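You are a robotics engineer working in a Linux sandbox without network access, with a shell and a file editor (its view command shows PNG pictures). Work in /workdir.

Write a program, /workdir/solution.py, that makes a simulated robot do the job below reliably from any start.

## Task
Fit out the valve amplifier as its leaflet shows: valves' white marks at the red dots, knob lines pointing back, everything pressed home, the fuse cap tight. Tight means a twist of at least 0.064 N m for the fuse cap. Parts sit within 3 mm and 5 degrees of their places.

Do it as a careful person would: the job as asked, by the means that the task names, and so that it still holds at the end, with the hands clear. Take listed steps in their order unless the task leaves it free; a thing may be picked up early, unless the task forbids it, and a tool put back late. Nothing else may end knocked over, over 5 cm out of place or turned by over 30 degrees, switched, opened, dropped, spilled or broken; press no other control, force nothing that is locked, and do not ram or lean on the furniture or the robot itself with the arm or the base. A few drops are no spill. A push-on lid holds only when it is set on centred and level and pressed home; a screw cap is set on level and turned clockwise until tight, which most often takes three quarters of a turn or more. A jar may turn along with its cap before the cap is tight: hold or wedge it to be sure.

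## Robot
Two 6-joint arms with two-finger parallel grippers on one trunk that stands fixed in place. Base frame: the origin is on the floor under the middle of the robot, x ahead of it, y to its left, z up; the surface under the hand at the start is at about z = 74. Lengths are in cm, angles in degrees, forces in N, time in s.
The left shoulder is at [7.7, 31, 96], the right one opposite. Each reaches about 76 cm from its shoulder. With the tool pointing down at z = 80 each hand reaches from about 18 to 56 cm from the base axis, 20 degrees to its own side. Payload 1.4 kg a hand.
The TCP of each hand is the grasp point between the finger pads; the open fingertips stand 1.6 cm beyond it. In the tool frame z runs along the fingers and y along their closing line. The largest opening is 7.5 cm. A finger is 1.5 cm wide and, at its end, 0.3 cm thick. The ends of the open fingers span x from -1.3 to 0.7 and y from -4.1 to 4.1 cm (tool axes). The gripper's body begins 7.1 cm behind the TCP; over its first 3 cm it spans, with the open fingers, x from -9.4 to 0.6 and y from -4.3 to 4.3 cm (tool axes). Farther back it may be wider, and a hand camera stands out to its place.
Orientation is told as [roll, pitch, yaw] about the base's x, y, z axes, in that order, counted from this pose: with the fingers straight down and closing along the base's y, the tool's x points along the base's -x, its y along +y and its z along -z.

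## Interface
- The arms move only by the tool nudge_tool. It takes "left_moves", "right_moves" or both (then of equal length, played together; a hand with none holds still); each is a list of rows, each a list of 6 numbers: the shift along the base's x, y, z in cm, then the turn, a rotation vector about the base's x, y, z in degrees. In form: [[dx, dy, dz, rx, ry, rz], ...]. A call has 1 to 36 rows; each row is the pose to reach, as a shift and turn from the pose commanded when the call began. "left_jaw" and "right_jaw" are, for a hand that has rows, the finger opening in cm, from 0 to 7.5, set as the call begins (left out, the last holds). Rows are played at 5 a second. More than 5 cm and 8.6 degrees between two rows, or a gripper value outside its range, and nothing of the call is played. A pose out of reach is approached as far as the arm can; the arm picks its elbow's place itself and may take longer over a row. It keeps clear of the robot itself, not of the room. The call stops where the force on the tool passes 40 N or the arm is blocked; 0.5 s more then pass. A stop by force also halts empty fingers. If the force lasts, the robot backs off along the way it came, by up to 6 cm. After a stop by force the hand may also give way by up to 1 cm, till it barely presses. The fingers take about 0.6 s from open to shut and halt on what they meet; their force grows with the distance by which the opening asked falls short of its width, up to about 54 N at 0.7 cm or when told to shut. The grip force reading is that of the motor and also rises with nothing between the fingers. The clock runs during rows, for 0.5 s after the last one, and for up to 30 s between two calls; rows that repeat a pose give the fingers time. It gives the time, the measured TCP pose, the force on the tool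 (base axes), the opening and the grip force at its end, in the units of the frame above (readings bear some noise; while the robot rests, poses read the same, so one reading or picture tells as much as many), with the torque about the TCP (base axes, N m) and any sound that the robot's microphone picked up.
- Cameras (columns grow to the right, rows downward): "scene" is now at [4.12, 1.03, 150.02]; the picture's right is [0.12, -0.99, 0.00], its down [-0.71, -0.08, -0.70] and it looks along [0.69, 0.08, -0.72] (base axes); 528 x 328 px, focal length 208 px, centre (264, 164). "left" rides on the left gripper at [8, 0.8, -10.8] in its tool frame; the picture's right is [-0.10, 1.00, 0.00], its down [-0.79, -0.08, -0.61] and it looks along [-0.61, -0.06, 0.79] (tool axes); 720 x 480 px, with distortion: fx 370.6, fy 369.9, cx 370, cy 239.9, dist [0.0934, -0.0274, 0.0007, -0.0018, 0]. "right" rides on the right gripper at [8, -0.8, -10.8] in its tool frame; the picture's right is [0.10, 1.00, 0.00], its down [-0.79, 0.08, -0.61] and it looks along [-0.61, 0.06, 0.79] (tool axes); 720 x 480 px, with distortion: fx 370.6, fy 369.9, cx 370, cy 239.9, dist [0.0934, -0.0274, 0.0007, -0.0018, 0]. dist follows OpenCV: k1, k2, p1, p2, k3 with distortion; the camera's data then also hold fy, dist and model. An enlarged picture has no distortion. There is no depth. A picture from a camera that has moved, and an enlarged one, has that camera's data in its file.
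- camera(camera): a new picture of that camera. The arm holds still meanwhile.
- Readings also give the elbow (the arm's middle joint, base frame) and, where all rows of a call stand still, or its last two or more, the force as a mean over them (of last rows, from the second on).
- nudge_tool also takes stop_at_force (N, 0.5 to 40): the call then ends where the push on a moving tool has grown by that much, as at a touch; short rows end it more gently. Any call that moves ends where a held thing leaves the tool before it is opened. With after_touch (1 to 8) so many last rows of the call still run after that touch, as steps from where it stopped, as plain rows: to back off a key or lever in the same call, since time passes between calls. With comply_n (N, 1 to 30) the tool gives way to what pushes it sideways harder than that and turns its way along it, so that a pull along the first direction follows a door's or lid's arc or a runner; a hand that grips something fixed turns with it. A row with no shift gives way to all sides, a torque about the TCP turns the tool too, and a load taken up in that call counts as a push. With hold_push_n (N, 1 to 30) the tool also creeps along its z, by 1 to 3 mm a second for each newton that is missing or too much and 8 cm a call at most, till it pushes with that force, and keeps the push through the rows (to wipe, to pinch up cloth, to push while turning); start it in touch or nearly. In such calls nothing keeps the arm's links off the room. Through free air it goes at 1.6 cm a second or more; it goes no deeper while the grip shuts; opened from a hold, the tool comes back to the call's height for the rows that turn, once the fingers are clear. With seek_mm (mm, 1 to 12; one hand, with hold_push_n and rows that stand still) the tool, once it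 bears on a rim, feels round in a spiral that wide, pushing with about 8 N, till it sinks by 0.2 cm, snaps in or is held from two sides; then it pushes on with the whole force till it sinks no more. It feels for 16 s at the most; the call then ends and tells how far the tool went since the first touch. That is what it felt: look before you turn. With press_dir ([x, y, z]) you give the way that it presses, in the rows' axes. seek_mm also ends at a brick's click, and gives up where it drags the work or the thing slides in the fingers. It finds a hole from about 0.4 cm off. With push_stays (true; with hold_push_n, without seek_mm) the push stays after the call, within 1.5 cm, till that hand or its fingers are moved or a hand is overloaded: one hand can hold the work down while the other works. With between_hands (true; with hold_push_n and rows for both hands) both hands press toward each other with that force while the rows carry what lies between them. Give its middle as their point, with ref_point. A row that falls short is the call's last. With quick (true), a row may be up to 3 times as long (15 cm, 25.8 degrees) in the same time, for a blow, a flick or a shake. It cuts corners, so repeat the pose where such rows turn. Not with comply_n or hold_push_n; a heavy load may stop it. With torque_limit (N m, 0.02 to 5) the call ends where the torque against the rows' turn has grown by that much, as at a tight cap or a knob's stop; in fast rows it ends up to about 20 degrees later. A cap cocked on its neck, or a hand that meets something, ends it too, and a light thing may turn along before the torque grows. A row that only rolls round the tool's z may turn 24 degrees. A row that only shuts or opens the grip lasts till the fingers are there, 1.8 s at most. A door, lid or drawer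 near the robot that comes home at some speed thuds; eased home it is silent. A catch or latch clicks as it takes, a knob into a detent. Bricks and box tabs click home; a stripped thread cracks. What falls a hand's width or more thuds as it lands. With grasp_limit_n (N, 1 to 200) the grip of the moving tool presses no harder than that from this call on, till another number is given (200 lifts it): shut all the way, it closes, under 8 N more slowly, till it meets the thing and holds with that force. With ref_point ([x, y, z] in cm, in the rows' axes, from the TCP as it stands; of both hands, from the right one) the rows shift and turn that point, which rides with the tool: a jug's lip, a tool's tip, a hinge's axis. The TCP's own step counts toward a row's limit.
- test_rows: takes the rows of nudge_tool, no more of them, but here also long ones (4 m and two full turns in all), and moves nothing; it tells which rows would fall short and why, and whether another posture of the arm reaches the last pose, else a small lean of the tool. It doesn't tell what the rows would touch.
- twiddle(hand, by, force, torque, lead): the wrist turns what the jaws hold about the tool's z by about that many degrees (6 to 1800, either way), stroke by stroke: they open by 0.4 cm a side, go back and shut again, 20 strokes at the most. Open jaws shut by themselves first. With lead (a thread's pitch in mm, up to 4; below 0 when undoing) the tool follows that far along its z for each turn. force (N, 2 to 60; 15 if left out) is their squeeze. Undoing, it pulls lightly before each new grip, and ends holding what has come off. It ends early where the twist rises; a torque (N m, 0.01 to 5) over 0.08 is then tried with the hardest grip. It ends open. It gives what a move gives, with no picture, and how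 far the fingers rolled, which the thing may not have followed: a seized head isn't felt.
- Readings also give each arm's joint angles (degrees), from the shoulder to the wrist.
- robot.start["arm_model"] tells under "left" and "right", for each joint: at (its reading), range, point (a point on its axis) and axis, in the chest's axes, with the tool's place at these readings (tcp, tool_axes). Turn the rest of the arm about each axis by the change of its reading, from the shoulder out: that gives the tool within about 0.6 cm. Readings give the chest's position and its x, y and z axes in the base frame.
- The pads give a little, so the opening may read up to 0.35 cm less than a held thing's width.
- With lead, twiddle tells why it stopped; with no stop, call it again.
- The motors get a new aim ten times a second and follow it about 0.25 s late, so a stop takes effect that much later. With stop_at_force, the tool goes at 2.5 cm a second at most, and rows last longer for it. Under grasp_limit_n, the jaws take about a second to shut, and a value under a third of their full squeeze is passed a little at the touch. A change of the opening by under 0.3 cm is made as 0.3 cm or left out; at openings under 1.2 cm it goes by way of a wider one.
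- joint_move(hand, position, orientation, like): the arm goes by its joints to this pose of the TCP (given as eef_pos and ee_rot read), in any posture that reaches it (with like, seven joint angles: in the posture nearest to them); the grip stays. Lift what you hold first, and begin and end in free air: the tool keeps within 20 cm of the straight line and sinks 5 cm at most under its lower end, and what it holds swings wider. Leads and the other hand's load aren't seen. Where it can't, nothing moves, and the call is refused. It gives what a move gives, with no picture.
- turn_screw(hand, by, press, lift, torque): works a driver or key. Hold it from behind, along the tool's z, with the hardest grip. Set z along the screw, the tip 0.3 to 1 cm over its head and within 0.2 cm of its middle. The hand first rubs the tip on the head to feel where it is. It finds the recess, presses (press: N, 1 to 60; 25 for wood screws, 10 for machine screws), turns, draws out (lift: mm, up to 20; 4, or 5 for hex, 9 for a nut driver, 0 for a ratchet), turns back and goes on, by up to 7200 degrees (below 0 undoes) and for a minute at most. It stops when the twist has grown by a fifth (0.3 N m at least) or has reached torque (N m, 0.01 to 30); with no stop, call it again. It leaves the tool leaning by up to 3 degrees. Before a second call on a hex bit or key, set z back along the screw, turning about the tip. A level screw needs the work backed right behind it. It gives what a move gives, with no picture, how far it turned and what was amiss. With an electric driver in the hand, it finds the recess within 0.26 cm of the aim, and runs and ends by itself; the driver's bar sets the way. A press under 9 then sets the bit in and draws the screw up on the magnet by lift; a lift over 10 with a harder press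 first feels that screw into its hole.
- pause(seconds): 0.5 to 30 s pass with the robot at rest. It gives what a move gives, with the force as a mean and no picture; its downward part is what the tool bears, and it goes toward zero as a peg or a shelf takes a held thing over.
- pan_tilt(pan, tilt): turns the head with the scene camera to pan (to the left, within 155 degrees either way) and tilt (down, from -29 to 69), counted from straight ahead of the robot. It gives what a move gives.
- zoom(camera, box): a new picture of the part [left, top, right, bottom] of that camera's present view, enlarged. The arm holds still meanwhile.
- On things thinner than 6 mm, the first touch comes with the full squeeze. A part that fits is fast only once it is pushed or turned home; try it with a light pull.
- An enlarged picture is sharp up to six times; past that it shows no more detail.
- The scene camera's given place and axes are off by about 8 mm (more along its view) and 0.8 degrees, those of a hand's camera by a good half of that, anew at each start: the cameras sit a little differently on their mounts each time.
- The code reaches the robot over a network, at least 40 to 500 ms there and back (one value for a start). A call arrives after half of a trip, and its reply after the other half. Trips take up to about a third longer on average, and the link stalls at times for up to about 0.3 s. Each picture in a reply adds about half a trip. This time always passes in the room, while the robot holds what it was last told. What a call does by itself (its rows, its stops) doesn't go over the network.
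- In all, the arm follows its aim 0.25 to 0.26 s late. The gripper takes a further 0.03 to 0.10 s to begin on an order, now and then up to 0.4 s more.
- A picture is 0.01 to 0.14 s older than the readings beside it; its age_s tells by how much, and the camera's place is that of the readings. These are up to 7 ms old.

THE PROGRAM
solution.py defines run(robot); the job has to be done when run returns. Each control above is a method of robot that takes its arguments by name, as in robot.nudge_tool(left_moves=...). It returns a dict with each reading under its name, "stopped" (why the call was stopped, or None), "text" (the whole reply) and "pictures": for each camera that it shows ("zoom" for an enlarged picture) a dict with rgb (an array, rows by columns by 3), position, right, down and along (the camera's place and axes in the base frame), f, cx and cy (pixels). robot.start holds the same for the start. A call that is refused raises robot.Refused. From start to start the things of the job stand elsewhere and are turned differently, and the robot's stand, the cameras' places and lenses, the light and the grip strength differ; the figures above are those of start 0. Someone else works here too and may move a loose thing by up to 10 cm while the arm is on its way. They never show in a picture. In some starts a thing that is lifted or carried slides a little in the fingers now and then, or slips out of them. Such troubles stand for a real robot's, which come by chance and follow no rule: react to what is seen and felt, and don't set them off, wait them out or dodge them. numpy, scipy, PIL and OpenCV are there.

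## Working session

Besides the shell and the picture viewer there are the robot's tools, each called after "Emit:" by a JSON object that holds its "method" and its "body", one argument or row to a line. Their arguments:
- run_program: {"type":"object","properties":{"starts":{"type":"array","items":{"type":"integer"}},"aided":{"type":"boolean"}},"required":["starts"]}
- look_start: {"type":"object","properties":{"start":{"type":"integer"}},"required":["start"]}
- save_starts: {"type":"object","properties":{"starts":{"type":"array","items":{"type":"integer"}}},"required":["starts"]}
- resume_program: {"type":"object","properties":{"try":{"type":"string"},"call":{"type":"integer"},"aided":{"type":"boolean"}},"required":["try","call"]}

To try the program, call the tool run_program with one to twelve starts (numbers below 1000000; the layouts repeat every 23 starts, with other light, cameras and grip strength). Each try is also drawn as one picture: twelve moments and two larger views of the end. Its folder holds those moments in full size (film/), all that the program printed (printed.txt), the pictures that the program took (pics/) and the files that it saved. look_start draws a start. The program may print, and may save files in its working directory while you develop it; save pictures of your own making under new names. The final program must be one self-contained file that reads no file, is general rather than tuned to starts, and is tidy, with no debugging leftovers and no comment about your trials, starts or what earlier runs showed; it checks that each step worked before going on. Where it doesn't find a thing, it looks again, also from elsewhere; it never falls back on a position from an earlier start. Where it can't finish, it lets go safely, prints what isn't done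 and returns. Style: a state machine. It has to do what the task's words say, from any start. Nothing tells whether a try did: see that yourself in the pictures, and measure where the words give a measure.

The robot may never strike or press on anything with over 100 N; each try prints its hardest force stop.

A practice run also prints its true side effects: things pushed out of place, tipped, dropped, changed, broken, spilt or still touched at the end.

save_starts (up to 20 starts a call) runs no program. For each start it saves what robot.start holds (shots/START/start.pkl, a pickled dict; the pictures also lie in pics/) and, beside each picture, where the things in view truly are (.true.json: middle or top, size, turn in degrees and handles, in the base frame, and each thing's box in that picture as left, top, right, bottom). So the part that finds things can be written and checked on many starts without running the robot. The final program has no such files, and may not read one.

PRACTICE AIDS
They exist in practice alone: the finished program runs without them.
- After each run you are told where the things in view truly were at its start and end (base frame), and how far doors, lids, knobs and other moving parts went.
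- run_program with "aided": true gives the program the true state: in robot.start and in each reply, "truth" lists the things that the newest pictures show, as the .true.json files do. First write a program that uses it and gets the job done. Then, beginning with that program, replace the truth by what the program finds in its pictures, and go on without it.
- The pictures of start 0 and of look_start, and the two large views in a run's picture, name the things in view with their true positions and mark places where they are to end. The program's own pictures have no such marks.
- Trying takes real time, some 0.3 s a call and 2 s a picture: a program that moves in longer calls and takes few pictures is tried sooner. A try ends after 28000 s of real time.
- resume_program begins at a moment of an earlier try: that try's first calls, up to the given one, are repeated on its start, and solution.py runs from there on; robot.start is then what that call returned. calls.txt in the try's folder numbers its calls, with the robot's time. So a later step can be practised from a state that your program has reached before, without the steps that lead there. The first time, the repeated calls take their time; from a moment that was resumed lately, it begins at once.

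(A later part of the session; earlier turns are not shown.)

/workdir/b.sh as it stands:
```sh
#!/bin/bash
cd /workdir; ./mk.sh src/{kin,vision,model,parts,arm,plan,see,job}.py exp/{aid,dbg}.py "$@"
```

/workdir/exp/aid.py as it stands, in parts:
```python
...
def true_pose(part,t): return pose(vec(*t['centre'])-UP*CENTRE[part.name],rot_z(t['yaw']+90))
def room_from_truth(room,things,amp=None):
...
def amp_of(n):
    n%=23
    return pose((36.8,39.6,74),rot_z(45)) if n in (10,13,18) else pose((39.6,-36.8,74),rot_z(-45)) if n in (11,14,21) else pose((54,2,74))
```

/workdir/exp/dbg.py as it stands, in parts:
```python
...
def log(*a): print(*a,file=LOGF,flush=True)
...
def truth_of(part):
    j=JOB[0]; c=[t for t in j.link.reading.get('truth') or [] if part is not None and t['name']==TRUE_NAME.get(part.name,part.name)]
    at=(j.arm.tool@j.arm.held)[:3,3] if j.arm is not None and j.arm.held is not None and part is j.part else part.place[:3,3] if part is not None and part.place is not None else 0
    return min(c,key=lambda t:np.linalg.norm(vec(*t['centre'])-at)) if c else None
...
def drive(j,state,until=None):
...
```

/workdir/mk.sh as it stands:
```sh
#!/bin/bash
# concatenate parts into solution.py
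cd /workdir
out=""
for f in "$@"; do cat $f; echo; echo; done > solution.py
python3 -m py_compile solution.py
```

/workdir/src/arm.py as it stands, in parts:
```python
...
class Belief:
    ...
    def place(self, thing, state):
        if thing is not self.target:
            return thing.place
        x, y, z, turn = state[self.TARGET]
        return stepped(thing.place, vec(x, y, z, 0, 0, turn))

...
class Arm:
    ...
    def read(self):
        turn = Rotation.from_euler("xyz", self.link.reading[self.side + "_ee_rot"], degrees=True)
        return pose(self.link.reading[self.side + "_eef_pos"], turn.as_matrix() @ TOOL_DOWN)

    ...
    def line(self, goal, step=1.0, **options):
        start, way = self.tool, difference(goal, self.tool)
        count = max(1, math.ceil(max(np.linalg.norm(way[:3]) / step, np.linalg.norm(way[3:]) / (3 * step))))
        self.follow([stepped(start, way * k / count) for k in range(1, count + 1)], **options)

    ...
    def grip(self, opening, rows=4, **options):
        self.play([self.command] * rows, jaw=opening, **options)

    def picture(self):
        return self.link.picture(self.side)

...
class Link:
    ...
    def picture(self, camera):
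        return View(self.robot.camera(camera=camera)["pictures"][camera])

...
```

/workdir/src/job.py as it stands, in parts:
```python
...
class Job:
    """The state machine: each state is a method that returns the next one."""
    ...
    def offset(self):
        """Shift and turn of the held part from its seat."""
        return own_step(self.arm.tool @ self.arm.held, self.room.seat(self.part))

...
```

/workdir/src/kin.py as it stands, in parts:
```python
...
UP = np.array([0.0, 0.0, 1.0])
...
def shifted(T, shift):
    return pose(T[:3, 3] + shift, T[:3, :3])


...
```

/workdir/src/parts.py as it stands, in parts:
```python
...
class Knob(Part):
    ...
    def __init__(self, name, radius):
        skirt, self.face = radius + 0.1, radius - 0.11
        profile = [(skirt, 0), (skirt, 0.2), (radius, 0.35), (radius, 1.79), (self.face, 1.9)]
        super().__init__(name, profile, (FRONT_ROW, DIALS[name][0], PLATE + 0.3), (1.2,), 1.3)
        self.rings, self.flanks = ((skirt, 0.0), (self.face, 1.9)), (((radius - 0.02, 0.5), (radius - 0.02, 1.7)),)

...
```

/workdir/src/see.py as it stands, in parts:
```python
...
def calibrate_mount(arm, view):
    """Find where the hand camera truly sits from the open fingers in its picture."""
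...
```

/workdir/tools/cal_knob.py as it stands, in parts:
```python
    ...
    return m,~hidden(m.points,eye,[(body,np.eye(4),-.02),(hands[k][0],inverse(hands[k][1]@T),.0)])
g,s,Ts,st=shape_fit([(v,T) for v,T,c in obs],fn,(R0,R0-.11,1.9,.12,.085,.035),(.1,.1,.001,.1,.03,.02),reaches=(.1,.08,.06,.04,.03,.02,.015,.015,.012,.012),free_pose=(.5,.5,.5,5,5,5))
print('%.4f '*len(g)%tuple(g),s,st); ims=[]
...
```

```bash
cd /workdir && sed -i 's/(R0,R0-.11,1.9/(R0+.1,R0-.11,1.9/' tools/cal_knob.py && python3 tools/cal_knob.py "small knob" 026 && python3 tools/cal_knob.py "large knob" 026; grep -c snap runs/026_start0/log.txt; grep "heard" runs/026_start0/log.txt | cut -c1-12,200-
```

```text
[497] [47.6, 8.1, 84.7] 0 1.0 fit-truth in amp [-0.03  0.07 -0.04] [-0.14  0.2   1.23]
[503] [48.3, 8.4, 82.4] 0 0.0 fit-truth in amp [-0.04  0.03 -0.09] [-0.09  0.08 -0.04]
[519] [48.0, 8.2, 80.4] 0 0.0 fit-truth in amp [-0.02  0.04 -0.04] [-0.33 -0.13  0.06]
1.1451 0.9393 1.9000 0.1429 0.0819 0.0311  [0.   0.   0.   0.02 0.   0.01] [0.96, 0.95, 0.96]
scale 1.000 [-0.04  0.07 -0.03] [-0.14  0.28  1.2 ]
scale 1.002 [-0.07  0.02 -0.07] [-0.11  0.14 -0.31]
scale 1.002 [-0.05  0.04 -0.02] [-0.27 -0.04  0.08]
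[539] [48.1, 2.5, 85.1] 1 3.0 fit-truth in amp [-0.04  0.06 -0.08] [0.19 1.07 2.32]
[543] [48.4, 2.1, 82.1] 1 0.0 fit-truth in amp [-0.03  0.07 -0.05] [-0.06  0.04  0.11]
[557] [48.4, 2.3, 82.4] 1 0.0 fit-truth in amp [-0.04 -0.01 -0.12] [0.15 0.04 0.18]
[567] [48.2, 2.2, 82.1] 0 0.0 fit-truth in amp [-0.02  0.01 -0.05] [-0.01  0.54  0.32]
[579] [48.0, 2.0, 80.4] 0 0.0 fit-truth in amp [-0.03  0.04 -0.06] [-0.24  0.85  0.3 ]
1.5952 1.3083 1.9000 0.1949 0.0913 0.0120  [0.   0.   0.   0.01 0.   0.  ] [0.95, 0.94, 0.95, 0.97, 0.97]
scale 1.000 [-0.03  0.07 -0.05] [0.58 0.27 2.42]
scale 1.001 [-0.03  0.07 -0.02] [ 0.3  -0.8   0.12]
scale 1.000 [-0.04 -0.   -0.1 ] [ 0.45 -0.79  0.13]
scale 0.997 [ 0.03  0.02 -0.04] [ 0.04 -0.36  0.3 ]
scale 1.001 [-0.03  0.04 -0.03] [-0.12 -0.01  0.27]
2
   #514 nudglocked; the commanded pose is now the measured one heard: snap
   #574 nudgblocked; the commanded pose is now the measured one heard: snap
```

View /workdir/view/a.png

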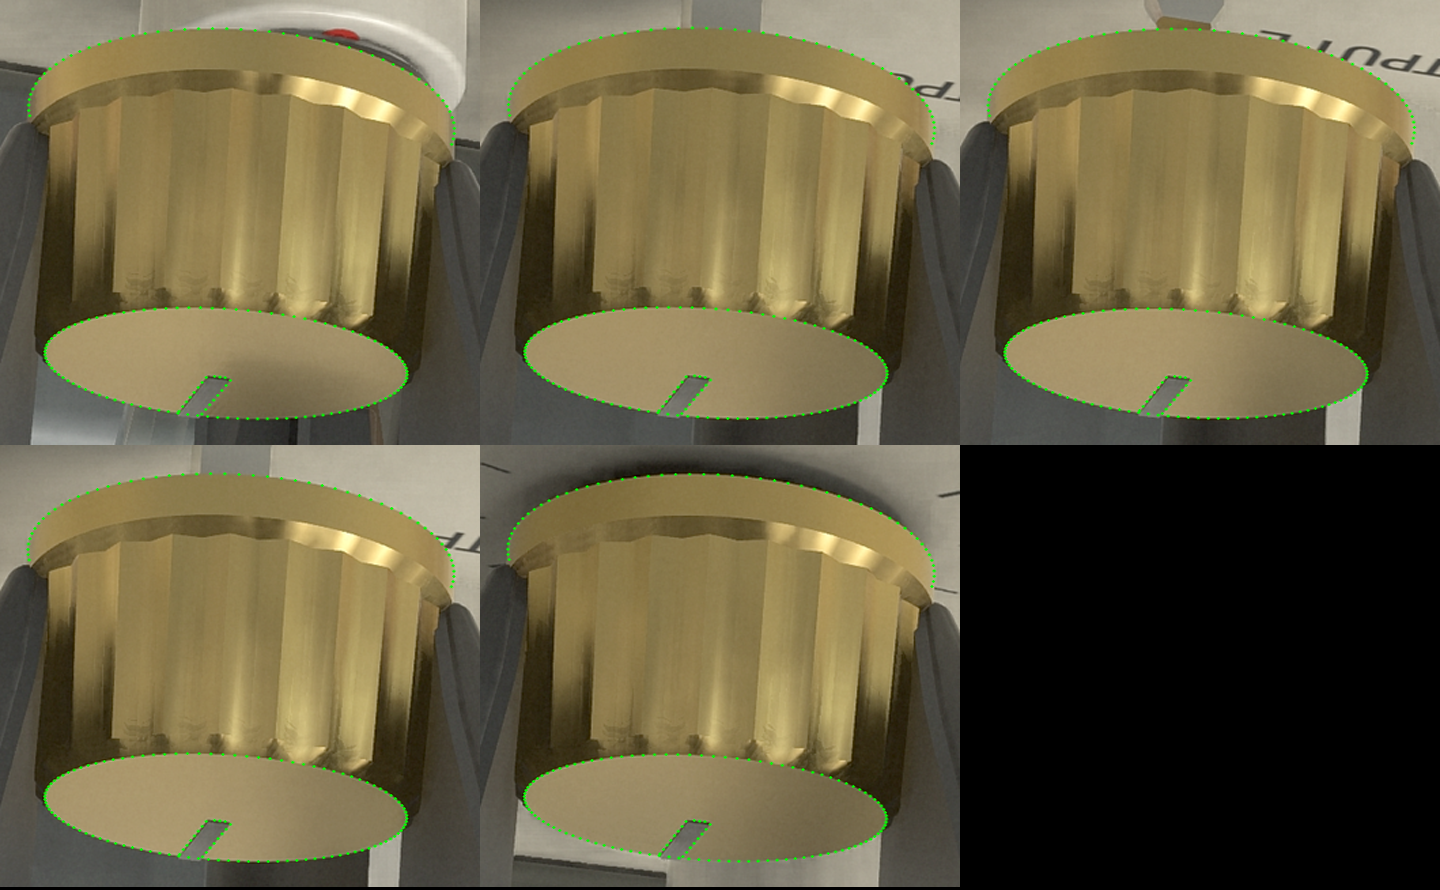

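```bash
cd /workdir && python3 - <<'E'
s=open('src/parts.py').read()
s=s.replace("skirt, self.face = radius + 0.1, radius - 0.11","skirt, self.face = 1.1 * radius, 0.9 * radius")
s=s.replace("PLATE + 0.3), (1.2,), 1.3)","PLATE + 0.3), (1.3,), 1.3)")
s=s.replace("(radius, 0.35), (radius, 1.79)","(radius, 0.35), (radius, 1.76)")
open('src/parts.py','w').write(s)
E
cat > exp/f1.py <<'E'
def run(robot):
    j=Job(robot); JOB[0]=j
    for a in j.arms: log(calibrate_mount(a,a.lens),a.mount[:3,3])
    pan=robot.start['head pan, tilt'][0]
    room_from_truth(j.room,robot.start['truth'],amp_of(10 if pan>22 else 11 if pan<-22 else 0))
    for p in j.room.parts:
        if p.place is None: log('NOT SEEN',p.name); p.fitted=True
    fails={}
    while True:
        drive(j,j.choose)
        if j.part is None: break
        p=j.part; a=j.arm; fails[p.name]=fails.get(p.name,0)+1; log('FAIL',p.name); print('FAIL',p.name)
        if sum(fails.values())>3: break
        try:
            j.link.picture('scene'); a.picture()
            r=robot.camera(camera='scene'); j.link.reading=dict(j.link.reading,truth=r['truth']); t=truth_of(p); log('truth',t)
            if a.held is not None and a.opening>.3 and j.offset()[2]>.8: log('holding; end'); break
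            a.grip(p.width+1.4); a.held=None; a.line(shifted(a.tool,UP*6))
            if t and t['tilt']<5 and fails[p.name]<2 and t['centre'][2]<80.1: p.place=true_pose(p,t); p.place[2,3]=74+p.stands
            else: p.fitted=True
        except Exception: log(traceback.format_exc()); break
E
./b.sh exp/f1.py
```

```text
(no output)
```

Emit:
{"method": "run_program", "body": {
  "starts": [1,2,13,11],
  "aided": true
}}

```text
start 1: the program ran to its end; ended at 78 s after 84 calls; force stops 0; side effects: amp rectifier is still touched; picture: runs/027_start1/film.png
truly, at the start (base frame, cm): glass fuse middle [51.3, 20.5, 76.0], turned -62.0 degrees; small driver valve middle [50.2, -24.6, 79.0], turned -49.0 degrees; black output valve middle [50.8, -17.4, 79.9], turned -64.0 degrees; black output valve middle [57.4, -25.1, 79.9], turned -134.0 degrees; red rectifier valve middle [57.9, -17.9, 79.6], turned -114.0 degrees; valve shield middle [61.9, 21.6, 78.8], turned -117.0 degrees; fuse cap middle [41.7, 20.7, 75.1], turned -99.0 degrees; large knob middle [39.9, 15.9, 74.9], turned -57.0 degrees; small knob middle [41.2, -31.3, 74.9], turned -162.0 degrees; white d key middle [50.7, 49.8, 74.8], turned -92.0 degrees; white high c key middle [50.7, 44.4, 74.8], turned -91.0 degrees; black key middle [48.2, 34.0, 75.3], turned -89.0 degrees; white f key middle [50.7, 39.0, 74.8], turned -91.0 degrees; white a key middle [50.7, 55.2, 74.8], turned -92.0 degrees; black key middle [60.0, 34.0, 75.3], turned -88.0 degrees; fuse block middle [51.3, 20.5, 74.8], turned -62.0 degrees
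truly, at the end (base frame, cm): glass fuse middle [51.3, 20.5, 76.0], turned -62.0 degrees; small driver valve middle [50.2, -24.6, 79.0], turned -49.0 degrees; black output valve middle [50.7, -17.4, 79.9], turned -64.0 degrees; black output valve middle [57.4, -25.1, 79.9], turned -134.0 degrees; red rectifier valve middle [53.8, -6.9, 85.6], turned -90.0 degrees; valve shield middle [61.9, 21.6, 78.8], turned -117.0 degrees; fuse cap middle [41.7, 20.7, 75.1], turned -99.0 degrees; large knob middle [39.9, 15.9, 74.9], turned -57.0 degrees; small knob middle [41.2, -31.3, 74.9], turned -162.0 degrees; valve amplifier middle [54.0, 2.0, 79.7], turned -90.0 degrees; valve block middle [54.1, -21.2, 75.0], turned -94.0 degrees; amplifier leaflet middle [80.0, -0.7, 87.3], turned -96.0 degrees; fuse block middle [51.3, 20.5, 74.8], turned -62.0 degrees; white d key middle [50.7, 49.8, 74.8], turned -92.0 degrees; white high c key middle [50.7, 44.4, 74.8], turned -91.0 degrees; black key middle [48.2, 34.0, 75.3], turned -89.0 degrees
Traceback (most recent call last):
  File "solution.py", line 1612, in drive
    state=state()
  File "solution.py", line 1450, in insert
    raise Trouble("the part does not go in")
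<run_path>.Trouble: the part does not go in

FAIL rectifier

start 2: the program ran to its end; ended at 92 s after 71 calls; force stops 0; side effects: amp rectifier is still touched; picture: runs/027_start2/film.png
truly, at the start (base frame, cm): small driver valve middle [46.5, -26.2, 79.0], turned -31.0 degrees; black output valve middle [44.8, -19.2, 79.9], turned -46.0 degrees; black output valve middle [53.5, -24.4, 79.9], turned -116.0 degrees; red rectifier valve middle [51.8, -17.4, 79.6], turned -96.0 degrees; valve shield middle [63.8, 21.8, 78.8], turned -102.0 degrees; fuse cap middle [37.4, 20.3, 75.1], turned -62.0 degrees; large knob middle [49.3, 20.7, 74.9], turned -29.0 degrees; small knob middle [56.8, -34.0, 74.9], turned -163.0 degrees; black key middle [48.2, 34.0, 75.3], turned -89.0 degrees; white f key middle [50.7, 39.0, 74.8], turned -91.0 degrees; white high c key middle [50.7, 44.4, 74.8], turned -91.0 degrees; white d key middle [50.7, 49.8, 74.8], turned -92.0 degrees; white a key middle [50.7, 55.2, 74.8], turned -92.0 degrees; black key middle [60.0, 34.0, 75.3], turned -88.0 degrees; fuse block middle [56.9, 21.5, 74.8], turned -117.0 degrees; valve block middle [49.1, -21.8, 75.0], turned -76.0 degrees
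truly, at the end (base frame, cm): glass fuse middle [56.9, 21.5, 76.0], turned -117.0 degrees; small driver valve middle [46.5, -26.2, 79.0], turned -31.0 degrees; black output valve middle [44.7, -19.2, 79.9], turned -46.0 degrees; black output valve middle [53.5, -24.4, 79.9], turned -116.0 degrees; red rectifier valve middle [53.8, -6.9, 85.6], turned -90.0 degrees; valve shield middle [63.8, 21.8, 78.8], turned -102.0 degrees; fuse cap middle [37.4, 20.3, 75.1], turned -62.0 degrees; large knob middle [49.3, 20.7, 74.9], turned -29.0 degrees; small knob middle [56.8, -34.0, 74.9], turned -163.0 degrees; valve amplifier middle [54.0, 2.0, 79.7], turned -90.0 degrees; valve block middle [49.1, -21.8, 75.0], turned -76.0 degrees; amplifier leaflet middle [79.8, -3.2, 87.3], turned -88.0 degrees; fuse block middle [56.9, 21.5, 74.8], turned -117.0 degrees; black key middle [48.2, 34.0, 75.3], turned -89.0 degrees; white f key middle [50.7, 39.0, 74.8], turned -91.0 degrees; white high c key middle [50.7, 44.4, 74.8], turned -91.0 degrees
Traceback (most recent call last):
  File "solution.py", line 1612, in drive
    state=state()
  File "solution.py", line 1450, in insert
    raise Trouble("the part does not go in")
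<run_path>.Trouble: the part does not go in

FAIL rectifier

start 13: the program ran to its end; ended at 236 s after 180 calls; force stops 0; side effects: amp driver is still touched; picture: runs/027_start13/film.png
truly, at the start (base frame, cm): small driver valve middle [57.8, 21.6, 79.0], turned 0.0 degrees; black output valve middle [52.7, 26.7, 79.9], turned -15.0 degrees; black output valve middle [62.9, 26.7, 79.9], turned -85.0 degrees; red rectifier valve middle [57.8, 31.8, 79.6], turned -65.0 degrees; small knob middle [44.8, 13.2, 74.9], turned -79.0 degrees; valve amplifier middle [36.8, 39.6, 79.7], turned -45.0 degrees; fuse block middle [26.5, 54.3, 74.8], turned -33.0 degrees; amplifier leaflet middle [53.5, 58.9, 87.3], turned -46.0 degrees; valve block middle [57.8, 26.7, 75.0], turned -45.0 degrees; black key middle [10.0, 58.1, 75.3], turned -44.0 degrees; white f key middle [8.3, 63.4, 74.8], turned -46.0 degrees
truly, at the end (base frame, cm): small driver valve middle [30.9, 45.9, 85.3], turned -62.0 degrees; black output valve middle [38.8, 37.3, 84.9], turned -45.0 degrees; black output valve middle [34.7, 41.4, 84.9], turned -45.0 degrees; red rectifier valve middle [42.9, 33.2, 84.6], turned -45.0 degrees; large knob middle [19.5, 47.1, 74.9], turned -26.0 degrees; small knob middle [44.8, 13.2, 74.9], turned -79.0 degrees; valve amplifier middle [36.8, 39.6, 79.7], turned -45.0 degrees; fuse block middle [26.5, 54.3, 74.8], turned -33.0 degrees; amplifier leaflet middle [53.5, 58.9, 87.3], turned -46.0 degrees; white f key middle [8.3, 63.4, 74.8], turned -46.0 degrees; valve block middle [57.7, 26.7, 75.0], turned -45.0 degrees; white high c key middle [4.5, 67.2, 74.8], turned -46.0 degrees; white d key middle [0.6, 71.1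, 74.8], turned -47.0 degrees
Traceback (most recent call last):
  File "solution.py", line 1612, in drive
    state=state()
  File "solution.py", line 1450, in insert
    raise Trouble("the part does not go in")
<run_path>.Trouble: the part does not go in

FAIL driver

start 11: the program ran to its end; ended at 660 s after 540 calls; force stops 0; side effects: none; picture: runs/027_start11/film.png
truly, at the start (base frame, cm): glass fuse middle [52.3, -23.9, 76.0], turned -112.0 degrees; black output valve middle [19.8, -43.6, 79.9], turned -111.0 degrees; red rectifier valve middle [24.4, -49.2, 79.6], turned -161.0 degrees; valve shield middle [61.6, -30.3, 78.8], turned -126.0 degrees; fuse cap middle [51.9, -15.2, 75.1], turned -129.0 degrees; large knob middle [41.4, -13.2, 74.9], turned -59.0 degrees; small knob middle [28.4, -55.1, 74.9], turned 172.0 degrees; valve amplifier middle [39.6, -36.8, 79.7], turned -135.0 degrees; valve block middle [19.3, -48.7, 75.0], turned -141.0 degrees; fuse block middle [52.3, -23.9, 74.8], turned -112.0 degrees; amplifier leaflet middle [48.7, -63.6, 87.3], turned -136.0 degrees
truly, at the end (base frame, cm): small driver valve middle [14.3, -48.2, 79.0], turned -96.0 degrees; black output valve middle [37.3, -38.8, 84.9], turned -135.0 degrees; black output valve middle [18.8, -53.7, 79.9], turned 179.0 degrees; red rectifier valve middle [33.2, -42.9, 84.6], turned -135.0 degrees; valve shield middle [45.7, -30.4, 84.0], turned -145.0 degrees; fuse cap middle [29.3, -38.5, 81.6], turned 155.0 degrees; large knob middle [35.4, -32.5, 80.4], turned -135.0 degrees; small knob middle [39.7, -28.1, 80.4], turned -135.0 degrees; valve block middle [19.3, -48.7, 75.0], turned -141.0 degrees; valve amplifier middle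 [39.6, -36.8, 79.7], turned -135.0 degrees; amplifier leaflet middle [48.7, -63.6, 87.3], turned -136.0 degrees
Traceback (most recent call last):
  File "solution.py", line 1612, in drive
    state=state()
  File "solution.py", line 1399, in reach
    raise Trouble("the part is not where it was")
<run_path>.Trouble: the part is not where it was

FAIL output R
```

```bash
cd /workdir && cut -c1-210 runs/027_start1/log.txt | head -110
```

```text
True [  8.11   0.61 -10.92]
True [  7.74  -1.08 -10.58]
[0] choose None t=0 cpu=1 
[0] approach rectifier t=0 cpu=1 
   #1 joint0 t=2 p=[ 24.95 -47.93  98.75] tr=[0. 0. 0. 0. 0. 0.] Fz=0 Mz=0.02 o=7.51/0.0 T(57.9, -17.9, 79.6)/-24/0 
   #2 joint0 t=3 p=[ 24.95 -47.93  98.75] tr=[0. 0. 0. 0. 0. 0.] Fz=-0 Mz=-0.01 o=7.51/0.1 T(57.9, -17.9, 79.6)/-24/0 
   #3 nudge19 t=7 p=[39.45 -1.21 97.7 ] tr=[-0.    0.48 -0.1  -0.51  0.43  0.35] Fz=-1 Mz=0.05 o=7.51/0.0 T(57.9, -17.9, 79.6)/-24/0 
  #4 sight amplifier 0.96/375 dtool=[-0.4   0.3  -0.05  1.49 -0.77 -2.53]   1.2s
   #5 nudge5 t=10 p=[46.21  1.3  88.57] tr=[-0.23  0.57  0.13 -0.7   0.09 -0.39] Fz=1 Mz=0.01 o=7.51/0.0 T(57.9, -17.9, 79.6)/-24/0 
  #6 sight amplifier 0.92/338 dtool=[-0.09  0.   -0.02 -0.01  0.05  0.17]   0.1s
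   #7 nudge8 t=13 p=[ 52.01 -17.42  88.8 ] tr=[-0.03 -0.81  0.25 -0.37  0.23 -0.24] Fz=-1 Mz=-0.01 o=5.19/0.0 T(57.9, -17.9, 79.6)/-24/0 
  #8 sight rectifier 0.81/119 dtool=[ 0.03  0.03  0.09  0.1  -0.1   0.01] at=[ 58.07 -17.98  76.  ] -24 d=[ 0.17 -0.08 -0.   -0.  ] T(57.9, -17.9, 79.6)/-24/0  0.2s
[8] reach rectifier t=13 cpu=4 ('right', 35, 20, 20, 1.0)
   #9 nudge8 t=15 p=[ 55.4  -17.8   84.38] tr=[-0.3   0.56 -0.06 -1.01 -0.42 -0.54] Fz=1 Mz=-0.06 o=5.19/0.0 T(57.9, -17.9, 79.6)/-24/0 
   #10 nudge1 t=16 p=[ 55.95 -17.84  84.6 ] tr=[-0.11  0.48 -0.17 -0.14  0.31 -0.19] Fz=1 Mz=-0.01 o=5.19/0.1 T(57.9, -17.9, 79.6)/-24/0 
   #11 nudge1 t=17 p=[ 55.7  -17.79  84.51] tr=[-0.09  0.4  -0.1   0.24 -0.09  0.45] Fz=1 Mz=0.0 o=5.19/0.0 T(57.9, -17.9, 79.6)/-24/0 
   #13 nudge6 t=19 p=[ 57.74 -18.01  80.9 ] tr=[-0.27  0.81 -0.57 -0.62 -0.36 -0.47] Fz=1 Mz=-0.02 o=5.19/0.1 T(57.9, -17.9, 79.6)/-24/0 
   #14 nudge1 t=20 p=[ 58.24 -17.95  81.12] tr=[-0.25  0.59 -0.31 -0.42  0.1  -0.22] Fz=-0 Mz=0.02 o=5.19/0.0 T(57.9, -17.9, 79.6)/-24/0 
   #15 nudge1 t=20 p=[ 58.19 -18.02  81.05] tr=[-0.11  0.41 -0.21  0.42  0.1   0.13] Fz=2 Mz=0.05 o=5.19/0.1 T(57.9, -17.9, 79.6)/-24/0 
   #16 nudge1 t=21 p=[ 57.95 -17.94  80.98] tr=[-0.09  0.4  -0.24  0.26  0.06  0.11] Fz=-0 Mz=0.02 o=5.19/0.1 T(57.9, -17.9, 79.6)/-24/0 
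   #17 nudge1 t=22 p=[ 58.06 -17.92  81.06] tr=[-0.08  0.21  0.17 -0.6   0.34  0.01] Fz=-1 Mz=0.03 o=5.19/0.0 T(57.9, -17.9, 79.6)/-24/0 
[18] grasp rectifier t=22 cpu=4 
   #19 nudge8 t=25 p=[ 58.11 -18.    81.08] tr=[-0.08  0.17  0.27 -0.63  0.03  0.01] Fz=0 Mz=-0.02 o=3.6/31.9 T(57.9, -18.0, 79.7)/-24/2 
[19] lift rectifier t=25 cpu=4 
   #20 nudge9 t=27 off=[  3.93 -11.29  -3.04  -0.28   0.56 -24.01] tr=[-0.08 -1.05 -0.86  0.48  0.04 -0.  ] Fz=-2 Mz=0.0 o=3.6/32.7 T(57.6, -18.1, 81.5)/-24/2 
   #21 nudge4 t=28 off=[  3.96 -11.27  -0.29  -0.26   0.46 -24.01] tr=[-0.09 -0.85 -0.86  0.38 -0.   -0.07] Fz=-2 Mz=-0.01 o=3.6/32.0 T(57.7, -18.1, 84.2)/-24/2 
[21] carry rectifier t=28 cpu=4 
   #22 nudge7 t=31 off=[-0.29 -0.16  3.92 -0.55  0.74 -0.31] tr=[-0.09 -0.4  -0.09 -0.43 -0.36 -0.24] Fz=-1 Mz=-0.02 o=3.6/32.0 T(53.5, -7.1, 88.4)/0/1 
  #23 sight amplifier 0.85/157 dtool=[-0.06 -0.11  0.05 -0.16 -0.07 -0.22]  off=[-0.34 -0.29  3.96 -0.71  0.67 -0.53] 0.1s
  #24 held rectifier 0.86/245 dtool=[0. 0. 0. 0. 0. 0.] dheld=[-0.26  0.03  0.07  0.39  2.18  0.12] off=[-0.6  -0.25  4.03 -0.31  2.85 -0.42] 0.3s
[24] align rectifier t=31 cpu=5 
   #25 nudge4 t=32 off=[ 0.    0.15  2.41 -0.05  0.36  0.08] tr=[ 0.1  -0.04  0.77 -1.19  0.38 -0.33] Fz=1 Mz=0.0 o=3.6/32.0 T(54.0, -6.9, 86.8)/0/2 
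   #26 nudge1 t=33 off=[ 0.04  0.02  1.72 -0.2   0.29 -0.04] tr=[ 0.15  0.75 -0.39 -0.36  0.64 -0.21] Fz=-0 Mz=-0.03 o=3.6/32.0 T(54.0, -6.9, 86.1)/0/2 
  #27 sight amplifier 0.83/158 dtool=[ 0.01 -0.09  0.05  0.07 -0.   -0.09]  off=[ 0.05 -0.06  1.76 -0.13  0.29 -0.13] 0.1s
  #28 held rectifier 0.83/246 dtool=[0. 0. 0. 0. 0. 0.] dheld=[ 0.    0.    0.    0.08 -0.14  0.1 ] off=[ 0.05 -0.06  1.76 -0.05  0.15 -0.03] 0.3s
   #29 nudge1 t=35 off=[0.01 0.06 1.78 0.02 0.18 0.13] tr=[ 0.03  0.59 -0.26 -0.62 -0.27 -0.16] Fz=-1 Mz=-0.01 o=3.6/32.2 T(54.0, -6.9, 86.1)/0/2 
   #30 nudge1 t=35 off=[0.13 0.05 1.81 0.18 0.03 0.09] tr=[ 0.12  0.44 -0.17 -0.64  0.42 -0.12] Fz=-0 Mz=0.01 o=3.6/31.8 T(54.0, -6.8, 86.2)/0/2 
  #31 sight amplifier 0.83/162 dtool=[ 0.    0.   -0.02 -0.01 -0.03  0.02]  off=[ 0.14  0.05  1.79  0.17 -0.    0.12] 0.1s
[31] insert rectifier t=35 cpu=5 
   #32 nudge6 t=37 off=[ 0.36  0.18  1.55  0.06 -0.37  0.04] tr=[-0.05  1.31 -0.02  0.14 -0.   -0.13] Fz=1 Mz=-0.03 o=3.6/32.5 T(54.3, -6.7, 86.0)/0/2 
   #33 nudge8 t=39 off=[ 0.73  0.3   1.53  0.31 -0.92 -0.06] tr=[ 0.01  1.95  0.21  0.8  -0.06 -0.13] Fz=3 Mz=0.02 o=3.6/31.7 T(54.6, -6.6, 86.0)/0/3 
  #34 height 1.59 read 1.53 at 3.0 N T(54.6, -6.6, 86.0)/0/3
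   #35 nudge7 t=42 off=[ 0.72  0.34  2.13  0.47 -1.29 -0.06] tr=[-0.05 -1.15  0.13  0.33 -0.1  -0.13] Fz=-1 Mz=0.03 o=3.6/32.3 T(54.5, -6.6, 86.4)/0/3 
[35] align rectifier t=42 cpu=6 
   #36 nudge1 t=42 off=[-0.12 -0.2   1.74 -0.45  0.6  -0.11] tr=[-0.13 -0.85 -0.93  0.24 -0.43 -0.02] Fz=-2 Mz=-0.03 o=3.6/31.7 T(53.8, -7.0, 86.1)/0/1 
   #37 nudge1 t=43 off=[0.12 0.18 2.02 0.27 0.15 0.24] tr=[-0.14 -0.67 -0.41 -0.45 -0.29 -0.02] Fz=-1 Mz=0.01 o=3.6/32.0 T(54.0, -6.7, 86.3)/1/1 
   #38 nudge1 t=44 off=[ 0.22  0.08  2.01  0.17 -0.    0.02] tr=[-0.05 -0.57 -0.33 -0.23  0.28 -0.05] Fz=0 Mz=0.04 o=3.6/31.9 T(54.1, -6.7, 86.3)/0/2 
   #39 nudge1 t=45 off=[0.14 0.02 1.96 0.08 0.18 0.12] tr=[ 0.   -0.43 -0.34  0.18  0.31  0.07] Fz=-0 Mz=0.01 o=3.6/32.7 T(54.0, -6.8, 86.3)/0/1 
  #40 sight amplifier 0.85/159 dtool=[-0.04  0.09 -0.05  0.02  0.02  0.15]  off=[0.1  0.11 1.91 0.11 0.2  0.27] 0.1s
  #41 held rectifier 0.83/246 dtool=[0. 0. 0. 0. 0. 0.] dheld=[-0.01 -0.02  0.   -0.21  0.08  0.07] off=[ 0.09  0.09  1.91 -0.1   0.28  0.33] 0.3s
[41] insert rectifier t=45 cpu=6 
   #42 nudge7 t=47 off=[-0.22 -0.04  1.26 -0.65  1.13  0.32] tr=[-0.08  1.3  -0.33 -0.19  0.1   0.04] Fz=1 Mz=0.0 o=3.6/32.5 T(53.8, -6.9, 85.7)/0/0 
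   #43 nudge7 t=49 off=[-0.2  -0.04  1.23 -0.69  1.22  0.32] tr=[-0.05  1.82 -0.02 -0.33  0.1   0.04] Fz=4 Mz=0.0 o=3.6/32.0 T(53.8, -6.9, 85.7)/0/0 
  #44 height 1.39 read 1.23 at 3.0 N T(53.8, -6.9, 85.7)/0/0
   #45 nudge7 t=51 off=[-0.11 -0.04  1.74 -0.3   0.74  0.23] tr=[ 0.06 -1.19 -0.3  -0.11  0.19 -0.03] Fz=-1 Mz=-0.01 o=3.6/31.7 T(53.8, -6.9, 86.1)/0/1 
[45] align rectifier t=51 cpu=6 
   #46 nudge1 t=52 off=[-0.16  0.14  1.8  -0.1   0.71  0.05] tr=[ 0.07 -1.   -0.53 -0.46  0.44  0.05] Fz=-2 Mz=0.02 o=3.6/32.1 T(53.8, -6.8, 86.1)/0/1 
   #47 nudge1 t=53 off=[ 0.34 -0.01  1.93 -0.46 -0.31 -0.38] tr=[ 0.09 -0.88 -0.34 -0.26  0.14 -0.19] Fz=-1 Mz=0.0 o=3.6/31.8 T(54.2, -6.9, 86.3)/0/2 
   #48 nudge1 t=54 off=[ 0.16  0.17  1.9  -0.17  0.03  0.01] tr=[ 0.02 -0.68 -0.29  0.32 -0.12 -0.12] Fz=-1 Mz=0.01 o=3.6/31.4 T(54.1, -6.8, 86.3)/0/1 
   #49 nudge1 t=54 off=[ 0.02  0.07  1.81 -0.36  0.28 -0.04] tr=[ 0.01 -0.51 -0.38  0.36  0.28 -0.11] Fz=-1 Mz=0.06 o=3.6/32.0 T(54.0, -6.9, 86.2)/0/1 
  #50 sight amplifier 0.83/158 dtool=[ 0.03 -0.07  0.03 -0.05 -0.02 -0.1 ]  off=[ 0.05 -0.01  1.84 -0.4   0.25 -0.14] 0.1s
  #51 held rectifier 0.81/246 dtool=[0. 0. 0. 0. 0. 0.] dheld=[-0.02 -0.02  0.   -0.22  0.16  0.03] off=[ 0.03 -0.03  1.84 -0.63  0.41 -0.11] 0.3s
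   #52 nudge1 t=56 off=[ 0.05  0.04  1.85 -0.48  0.47 -0.09] tr=[ 0.02 -0.52 -0.08 -0.54 -0.14 -0.16] Fz=-0 Mz=0.01 o=3.6/32.1 T(54.0, -6.9, 86.2)/0/1 
   #53 nudge1 t=56 off=[ 0.06  0.06  1.86 -0.55  0.44 -0.05] tr=[-0.03 -0.43 -0.02 -0.83 -0.18 -0.09] Fz=-1 Mz=-0.02 o=3.6/31.8 T(54.0, -6.9, 86.2)/0/1 
   #54 nudge1 t=57 off=[ 0.4   0.23  2.04 -0.12 -0.35 -0.1 ] tr=[-0.02 -0.26 -0.14 -0.13 -0.15 -0.11] Fz=0 Mz=0.0 o=3.6/31.5 T(54.3, -6.7, 86.4)/0/2 
  #55 sight amplifier 0.86/158 dtool=[-0.01 -0.04 -0.02 -0.04  0.04 -0.01]  off=[ 0.39  0.19  2.01 -0.16 -0.31 -0.1 ] 0.1s
   #56 nudge1 t=58 off=[ 0.09 -0.01  1.86 -0.55  0.39 -0.16] tr=[ 0.02 -0.26 -0.04 -0.07 -0.16 -0.09] Fz=-1 Mz=0.0 o=3.6/32.1 T(54.0, -6.8, 86.3)/0/1 
   #57 nudge1 t=59 off=[ 0.07  0.07  1.89 -0.37  0.36 -0.04] tr=[-0.   -0.13 -0.14 -0.17 -0.22 -0.08] Fz=-0 Mz=0.02 o=3.6/31.6 T(54.0, -6.8, 86.3)/0/1 
  #58 sight amplifier 0.85/158 dtool=[ 0.   -0.   -0.01 -0.   -0.    0.02]  off=[ 0.08  0.07  1.88 -0.37  0.36 -0.02] 0.1s
[58] insert rectifier t=59 cpu=7 
   #59 nudge6 t=61 off=[-0.01 -0.    1.48 -0.53  0.72 -0.02] tr=[ 0.04  1.51 -0.25 -0.02 -0.13 -0.05] Fz=2 Mz=-0.01 o=3.6/32.1 T(54.0, -6.8, 86.0)/0/1 
   #60 nudge8 t=63 off=[ 0.03  0.05  1.48 -0.72  0.97  0.03] tr=[-0.03  1.77  0.69 -0.76 -0.17 -0.02] Fz=4 Mz=0.02 o=3.6/31.6 T(54.0, -6.8, 85.9)/0/0 
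  #61 height 1.57 read 1.48 at 3.0 N T(54.0, -6.8, 85.9)/0/0
   #62 nudge7 t=65 off=[-0.02  0.05  1.73 -0.42  0.66  0.04] tr=[ 0.02 -1.24 -0.16 -0.16  0.01 -0.05] Fz=-2 Mz=0.01 o=3.6/30.9 T(53.9, -6.8, 86.1)/0/0 
[62] align rectifier t=65 cpu=7 
   #63 nudge1 t=66 off=[ 0.14 -0.01  1.83 -0.34  0.48 -0.06] tr=[-0.17 -1.35  0.56 -0.59 -0.38  0.01] Fz=0 Mz=-0.04 o=3.6/31.8 T(54.0, -6.8, 86.2)/0/1 
   #64 nudge1 t=67 off=[-0.13  0.01  1.55 -0.01  0.95  0.1 ] tr=[-0.06 -0.96 -0.27 -0.15 -0.09 -0.1 ] Fz=-1 Mz=0.0 o=3.6/31.5 T(53.7, -6.7, 86.0)/1/0 
   #65 nudge1 t=67 off=[-0.03  0.02  1.85  0.04  0.64  0.04] tr=[-0.04 -1.27 -0.06 -0.73  0.26 -0.07] Fz=-1 Mz=0.01 o=3.6/31.6 T(53.8, -6.7, 86.2)/0/1 
   #66 nudge1 t=68 off=[ 0.34  0.15  2.09  0.16 -0.28  0.06] tr=[-0.1  -0.9  -0.07 -0.37  0.15  0.08] Fz=0 Mz=-0.01 o=3.6/31.2 T(54.2, -6.6, 86.4)/0/1 
  #67 sight amplifier 0.85/158 dtool=[-0.05  0.12 -0.03  0.13  0.06  0.11]  off=[ 0.29  0.27  2.06  0.29 -0.22  0.17] 0.1s
  #68 held rectifier 0.81/247 dtool=[0. 0. 0. 0. 0. 0.] dheld=[-0.04 -0.04  0.   -0.38  0.36  0.04] off=[ 0.25  0.23  2.07 -0.09  0.13  0.21] 0.3s
   #69 nudge1 t=69 off=[ 0.11  0.08  1.96 -0.24  0.5   0.01] tr=[-0.01 -0.73 -0.1   0.09  0.48  0.17] Fz=-1 Mz=-0.02 o=3.6/31.8 T(54.0, -6.7, 86.4)/0/1 
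  #70 sight amplifier 0.85/157 dtool=[-0.02  0.06  0.01  0.02 -0.01  0.1 ]  off=[ 0.09  0.14  1.98 -0.22  0.49  0.1 ] 0.1s
   #71 nudge1 t=70 off=[ 0.14  0.03  1.97 -0.59  0.33 -0.2 ] tr=[-0.08 -0.64 -0.01 -0.28  0.26  0.07] Fz=-1 Mz=0.03 o=3.6/31.9 T(54.1, -6.9, 86.4)/0/1 
  #72 sight amplifier 0.85/156 dtool=[ 0.03 -0.07  0.02 -0.07 -0.06 -0.07]  off=[ 0.18 -0.05  1.99 -0.66  0.27 -0.27] 0.1s
   #73 nudge1 t=71 off=[ 0.14  0.1   1.98 -0.55  0.21 -0.11] tr=[-0.2  -0.47 -0.15 -0.23 -0.45  0.04] Fz=1 Mz=0.0 o=3.6/31.7 T(54.1, -6.9, 86.4)/0/1 
  #74 sight amplifier 0.83/156 dtool=[ 0.05 -0.09  0.02 -0.05 -0.05 -0.11]  off=[ 0.19  0.01  2.   -0.6   0.17 -0.22] 0.1s
   #75 nudge1 t=72 off=[ 0.1  -0.03  1.98 -0.6   0.38 -0.16] tr=[-0.12 -0.35 -0.12 -0.4  -0.63  0.06] Fz=-1 Mz=0.03 o=3.6/31.5 T(54.0, -6.9, 86.4)/0/1 
   #76 nudge1 t=73 off=[0.18 0.22 2.06 0.14 0.26 0.22] tr=[-0.   -0.2  -0.2  -0.24 -0.15  0.06] Fz=-0 Mz=-0.04 o=3.6/31.3 T(54.1, -6.6, 86.4)/0/1 
   #77 nudge1 t=74 off=[ 0.02  0.03  1.94 -0.53  0.63 -0.14] tr=[-0.12 -0.34  0.11 -0.44 -0.11 -0.07] Fz=-1 Mz=0.05 o=3.6/31.8 T(54.0, -6.8, 86.3)/0/1 
  #78 sight amplifier 0.84/158 dtool=[-0.01  0.02  0.    0.08  0.03  0.05]  off=[ 0.    0.05  1.94 -0.45  0.66 -0.09] 0.1s
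[78] insert rectifier t=74 cpu=8 
   #79 nudge7 t=76 off=[-0.22 -0.1   1.22 -0.69  1.43 -0.02] tr=[ 0.01  1.35 -0.25 -0.21  0.11 -0.  ] Fz=3 Mz=0.0 o=3.6/31.5 T(53.8, -6.9, 85.7)/0/0 
   #80 nudge7 t=78 off=[-0.21 -0.04  1.18 -0.84  1.58  0.02] tr=[-0.07  1.61  0.34 -0.59  0.02  0.01] Fz=4 Mz=-0.02 o=3.6/31.8 T(53.8, -6.9, 85.6)/0/0 
  #81 height 1.29 read 1.18 at 3.0 N T(53.8, -6.9, 85.6)/0/0
Traceback (most recent call last):
  File "solution.py", line 1612, in drive
    state=state()
  File "solution.py", line 1450, in insert
    raise Trouble("the part does not go in")
<run_path>.Trouble: the part does not go in

FAIL rectifier
truth {'name': 'red rectifier valve', 'centre': [53.8, -6.9, 85.6], 'size': [3.8, 3.8, 10.1], 'yaw': -90.0, 'tilt': 0, 'foot_top_z': [80.6, 90.7]}
holding; end
```

```bash
cd /workdir && cat > tools/brief.sh <<'E'
#!/bin/bash
# brief.sh RUNDIR [pattern]
grep -E "height|^\[.*(approach|reach|press|lower|set_on|release)|FAIL|Trouble|heard|stopped|truth|NOT${2:+|$2}" $1/log.txt | sed -e 's/ tr=\[[^]]*\]//; s/stopped in row [0-9]* ([a-z]* hand): //; s/; the commanded pose is now the measured one//; s/ cpu=[0-9]*//' | cut -c1-150
E
chmod +x tools/brief.sh; tools/brief.sh runs/027_start2; echo; tools/brief.sh runs/027_start13; echo; tools/brief.sh runs/027_start11
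```

```text
[0] approach rectifier t=0 
[8] reach rectifier t=14 ('right', 30, 20, 20, 0.8)
  #36 height 1.60 read 1.46 at 3.0 N T(53.9, -6.8, 86.0)/0/1
  #46 height 1.60 read 1.49 at 3.0 N T(54.6, -6.5, 86.0)/0/2
  #56 height 1.60 read 1.45 at 3.0 N T(54.7, -6.5, 86.0)/0/2
  #68 height 1.30 read 1.11 at 3.0 N T(53.8, -6.9, 85.6)/0/0
    raise Trouble("the part does not go in")
<run_path>.Trouble: the part does not go in
FAIL rectifier
truth {'name': 'red rectifier valve', 'centre': [53.8, -6.9, 85.6], 'size': [3.8, 3.8, 10.1], 'yaw': -90.0, 'tilt': 0, 'foot_top_z': [80.6, 90.7]}

NOT SEEN shield
NOT SEEN fuse cap
NOT SEEN large knob
[0] approach rectifier t=0 
[8] reach rectifier t=11 ('left', 30, -20, -20, 0.7)
  #39 height 1.08 read 0.96 at 3.0 N T(42.9, 33.2, 85.5)/45/0
[39] press rectifier t=48 
   #41 nudge10 t=52 off=[-0.67  0.48 -0.42  1.28  1.44 -0.23] Fz=20 Mz=0.05 o=3.61/31.6 T(42.9, 33.2, 84.6)/45/0  heard: snap
[45] release rectifier t=55 
[48] approach output R t=60 
[52] reach output R t=66 ('left', 25, -20, -20, 1.2)
  #77 height 1.13 read 1.04 at 3.0 N T(39.0, 37.3, 85.8)/45/2
[77] press output R t=99 
   #79 nudge9 t=103 off=[-0.53  0.38 -0.23  0.59  1.23 -0.32] Fz=21 Mz=0.01 o=3.67/32.1 T(38.9, 37.3, 84.9)/45/1  heard: snap
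[83] release output R t=106 
[86] approach output L t=111 
[90] reach output L t=116 ('left', 35, -10, -10, 1.5)
  #111 height 0.73 read 0.69 at 3.0 N T(34.8, 41.4, 85.5)/45/1
[111] press output L t=148 
   #118 nudge13 t=160 off=[-1.14  0.36 -0.68  0.59  2.67 -0.42] Fz=24 Mz=-0.06 o=3.64/31.7 T(34.7, 41.3, 84.9)/45/0  heard: snap
[122] release output L t=164 
[125] approach driver t=168 
[129] reach driver t=175 ('left', 30, -50, -50, 2.0)
  #147 height 1.51 read 1.44 at 3.0 N T(31.5, 46.3, 85.3)/28/1
  #160 height 1.49 read 1.48 at 3.0 N T(30.9, 45.9, 85.3)/28/3
  #168 height 1.49 read 1.51 at 3.0 N T(30.8, 45.9, 85.3)/28/3
  #177 height 1.45 read 1.43 at 3.0 N T(30.9, 45.9, 85.3)/28/3
    raise Trouble("the part does not go in")
<run_path>.Trouble: the part does not go in
FAIL driver
truth {'name': 'small driver valve', 'centre': [30.9, 45.9, 85.3], 'size': [2.9, 2.9, 8.8], 'yaw': -62.0, 'tilt': 3, 'foot_top_z': [80.9, 89.8]}

NOT SEEN output L
NOT SEEN driver
[0] approach rectifier t=0 
[8] reach rectifier t=11 ('right', 20, 0, 0, 0.7)
  #28 height 0.79 read 0.75 at 3.0 N T(33.3, -42.9, 85.2)/-45/1
[28] press rectifier t=34 
   #30 nudge8 t=38 off=[-0.52 -0.18 -0.12 -0.23  0.9  -0.16] Fz=21 Mz=-0.01 o=3.68/37.0 T(33.1, -42.9, 84.6)/-45/1  heard: snap
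[34] release rectifier t=41 
[37] approach output R t=45 
[41] reach output R t=51 ('right', 10, 30, 30, 2.3)
    raise Trouble("the part is not where it was")
<run_path>.Trouble: the part is not where it was
FAIL output R
truth {'name': 'black output valve', 'centre': [19.8, -43.6, 79.9], 'size': [3.8, 3.8, 10.7], 'yaw': -111.0, 'tilt': 0, 'foot_top_z': [74.6, 85.3]}
[48] approach output R t=62 
[52] reach output R t=66 ('right', 10, 30, 30, 2.3)
  #76 height 1.53 read 1.44 at 3.0 N T(37.7, -39.0, 86.3)/-44/1
  #84 height 1.13 read 1.07 at 3.0 N T(37.5, -38.9, 85.8)/-45/2
[84] press output R t=105 
   #86 nudge6 t=109 off=[-0.2  -0.19 -0.13 -0.32  0.57 -0.5 ] Fz=21 Mz=-0.05 o=3.63/36.2 T(37.3, -38.8, 84.9)/-45/0  heard: snap
[90] release output R t=111 
[93] approach shield t=115 
[97] reach shield t=121 ('right', 35, 30, 20, 1.1)
  #120 height 8.69 read 8.60 at 3.0 N T(45.8, -30.5, 92.6)/-56/2
  #133 height 0.44 read 0.47 at 3.0 N T(45.7, -30.4, 84.5)/-55/2
[133] press shield t=152 
   #135 nudge12 t=156 off=[-0.79 -0.48 -0.56 -0.91  1.66  0.21] Fz=19 Mz=0.07 o=3.89/36.8 T(45.7, -30.4, 84.0)/-55/0  heard: snap
[139] release shield t=160 
[142] approach fuse t=164 
[146] reach fuse t=170 ('right', 25, -15, 0, 2.2)
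  #169 height 1.63 read 1.62 at 3.0 N T(29.4, -38.5, 82.5)/-30/2
[169] lower fuse t=198 
  #171 height 0.76 read 0.79 at 2.0 N T(29.4, -38.5, 81.7)/-29/1
[173] release fuse t=202 
[176] approach fuse cap t=205 
[180] reach fuse cap t=212 ('right', 35, 60, -10, 1.7)
  #202 height 0.29 read 0.22 at 3.0 N T(29.4, -38.5, 81.9)/245/1
[202] set_on fuse cap t=238 
  #204 height 0.29 read 0.21 at 3.0 N T(29.4, -38.5, 81.9)/245/1
[468] release fuse cap t=573 
[471] approach small knob t=576 
[475] reach small knob t=583 ('right', 30, 30, 30, 1.8)
  #495 height 0.81 read 0.79 at 3.0 N T(39.7, -28.1, 81.3)/-45/2
[495] press small knob t=607 
   #497 nudge10 t=611 off=[-0.53 -0.49 -0.53 -1.06  1.27  0.39] Fz=18 Mz=0.03 o=2.0/52.9 T(39.7, -28.1, 80.4)/-45/0  heard: snap
[501] release small knob t=614 
[504] approach large knob t=617 
[508] reach large knob t=623 ('right', 30, 0, 0, 1.3)
  #530 height 0.75 read 0.71 at 3.0 N T(35.4, -32.5, 81.2)/-45/2
[530] press large knob t=646 
   #532 nudge8 t=649 off=[-0.63 -0.27 -0.4  -0.54  1.26  0.29] Fz=18 Mz=0.0 o=2.76/52.9 T(35.4, -32.5, 80.4)/-45/0  heard: snap
[536] release large knob t=652 
```

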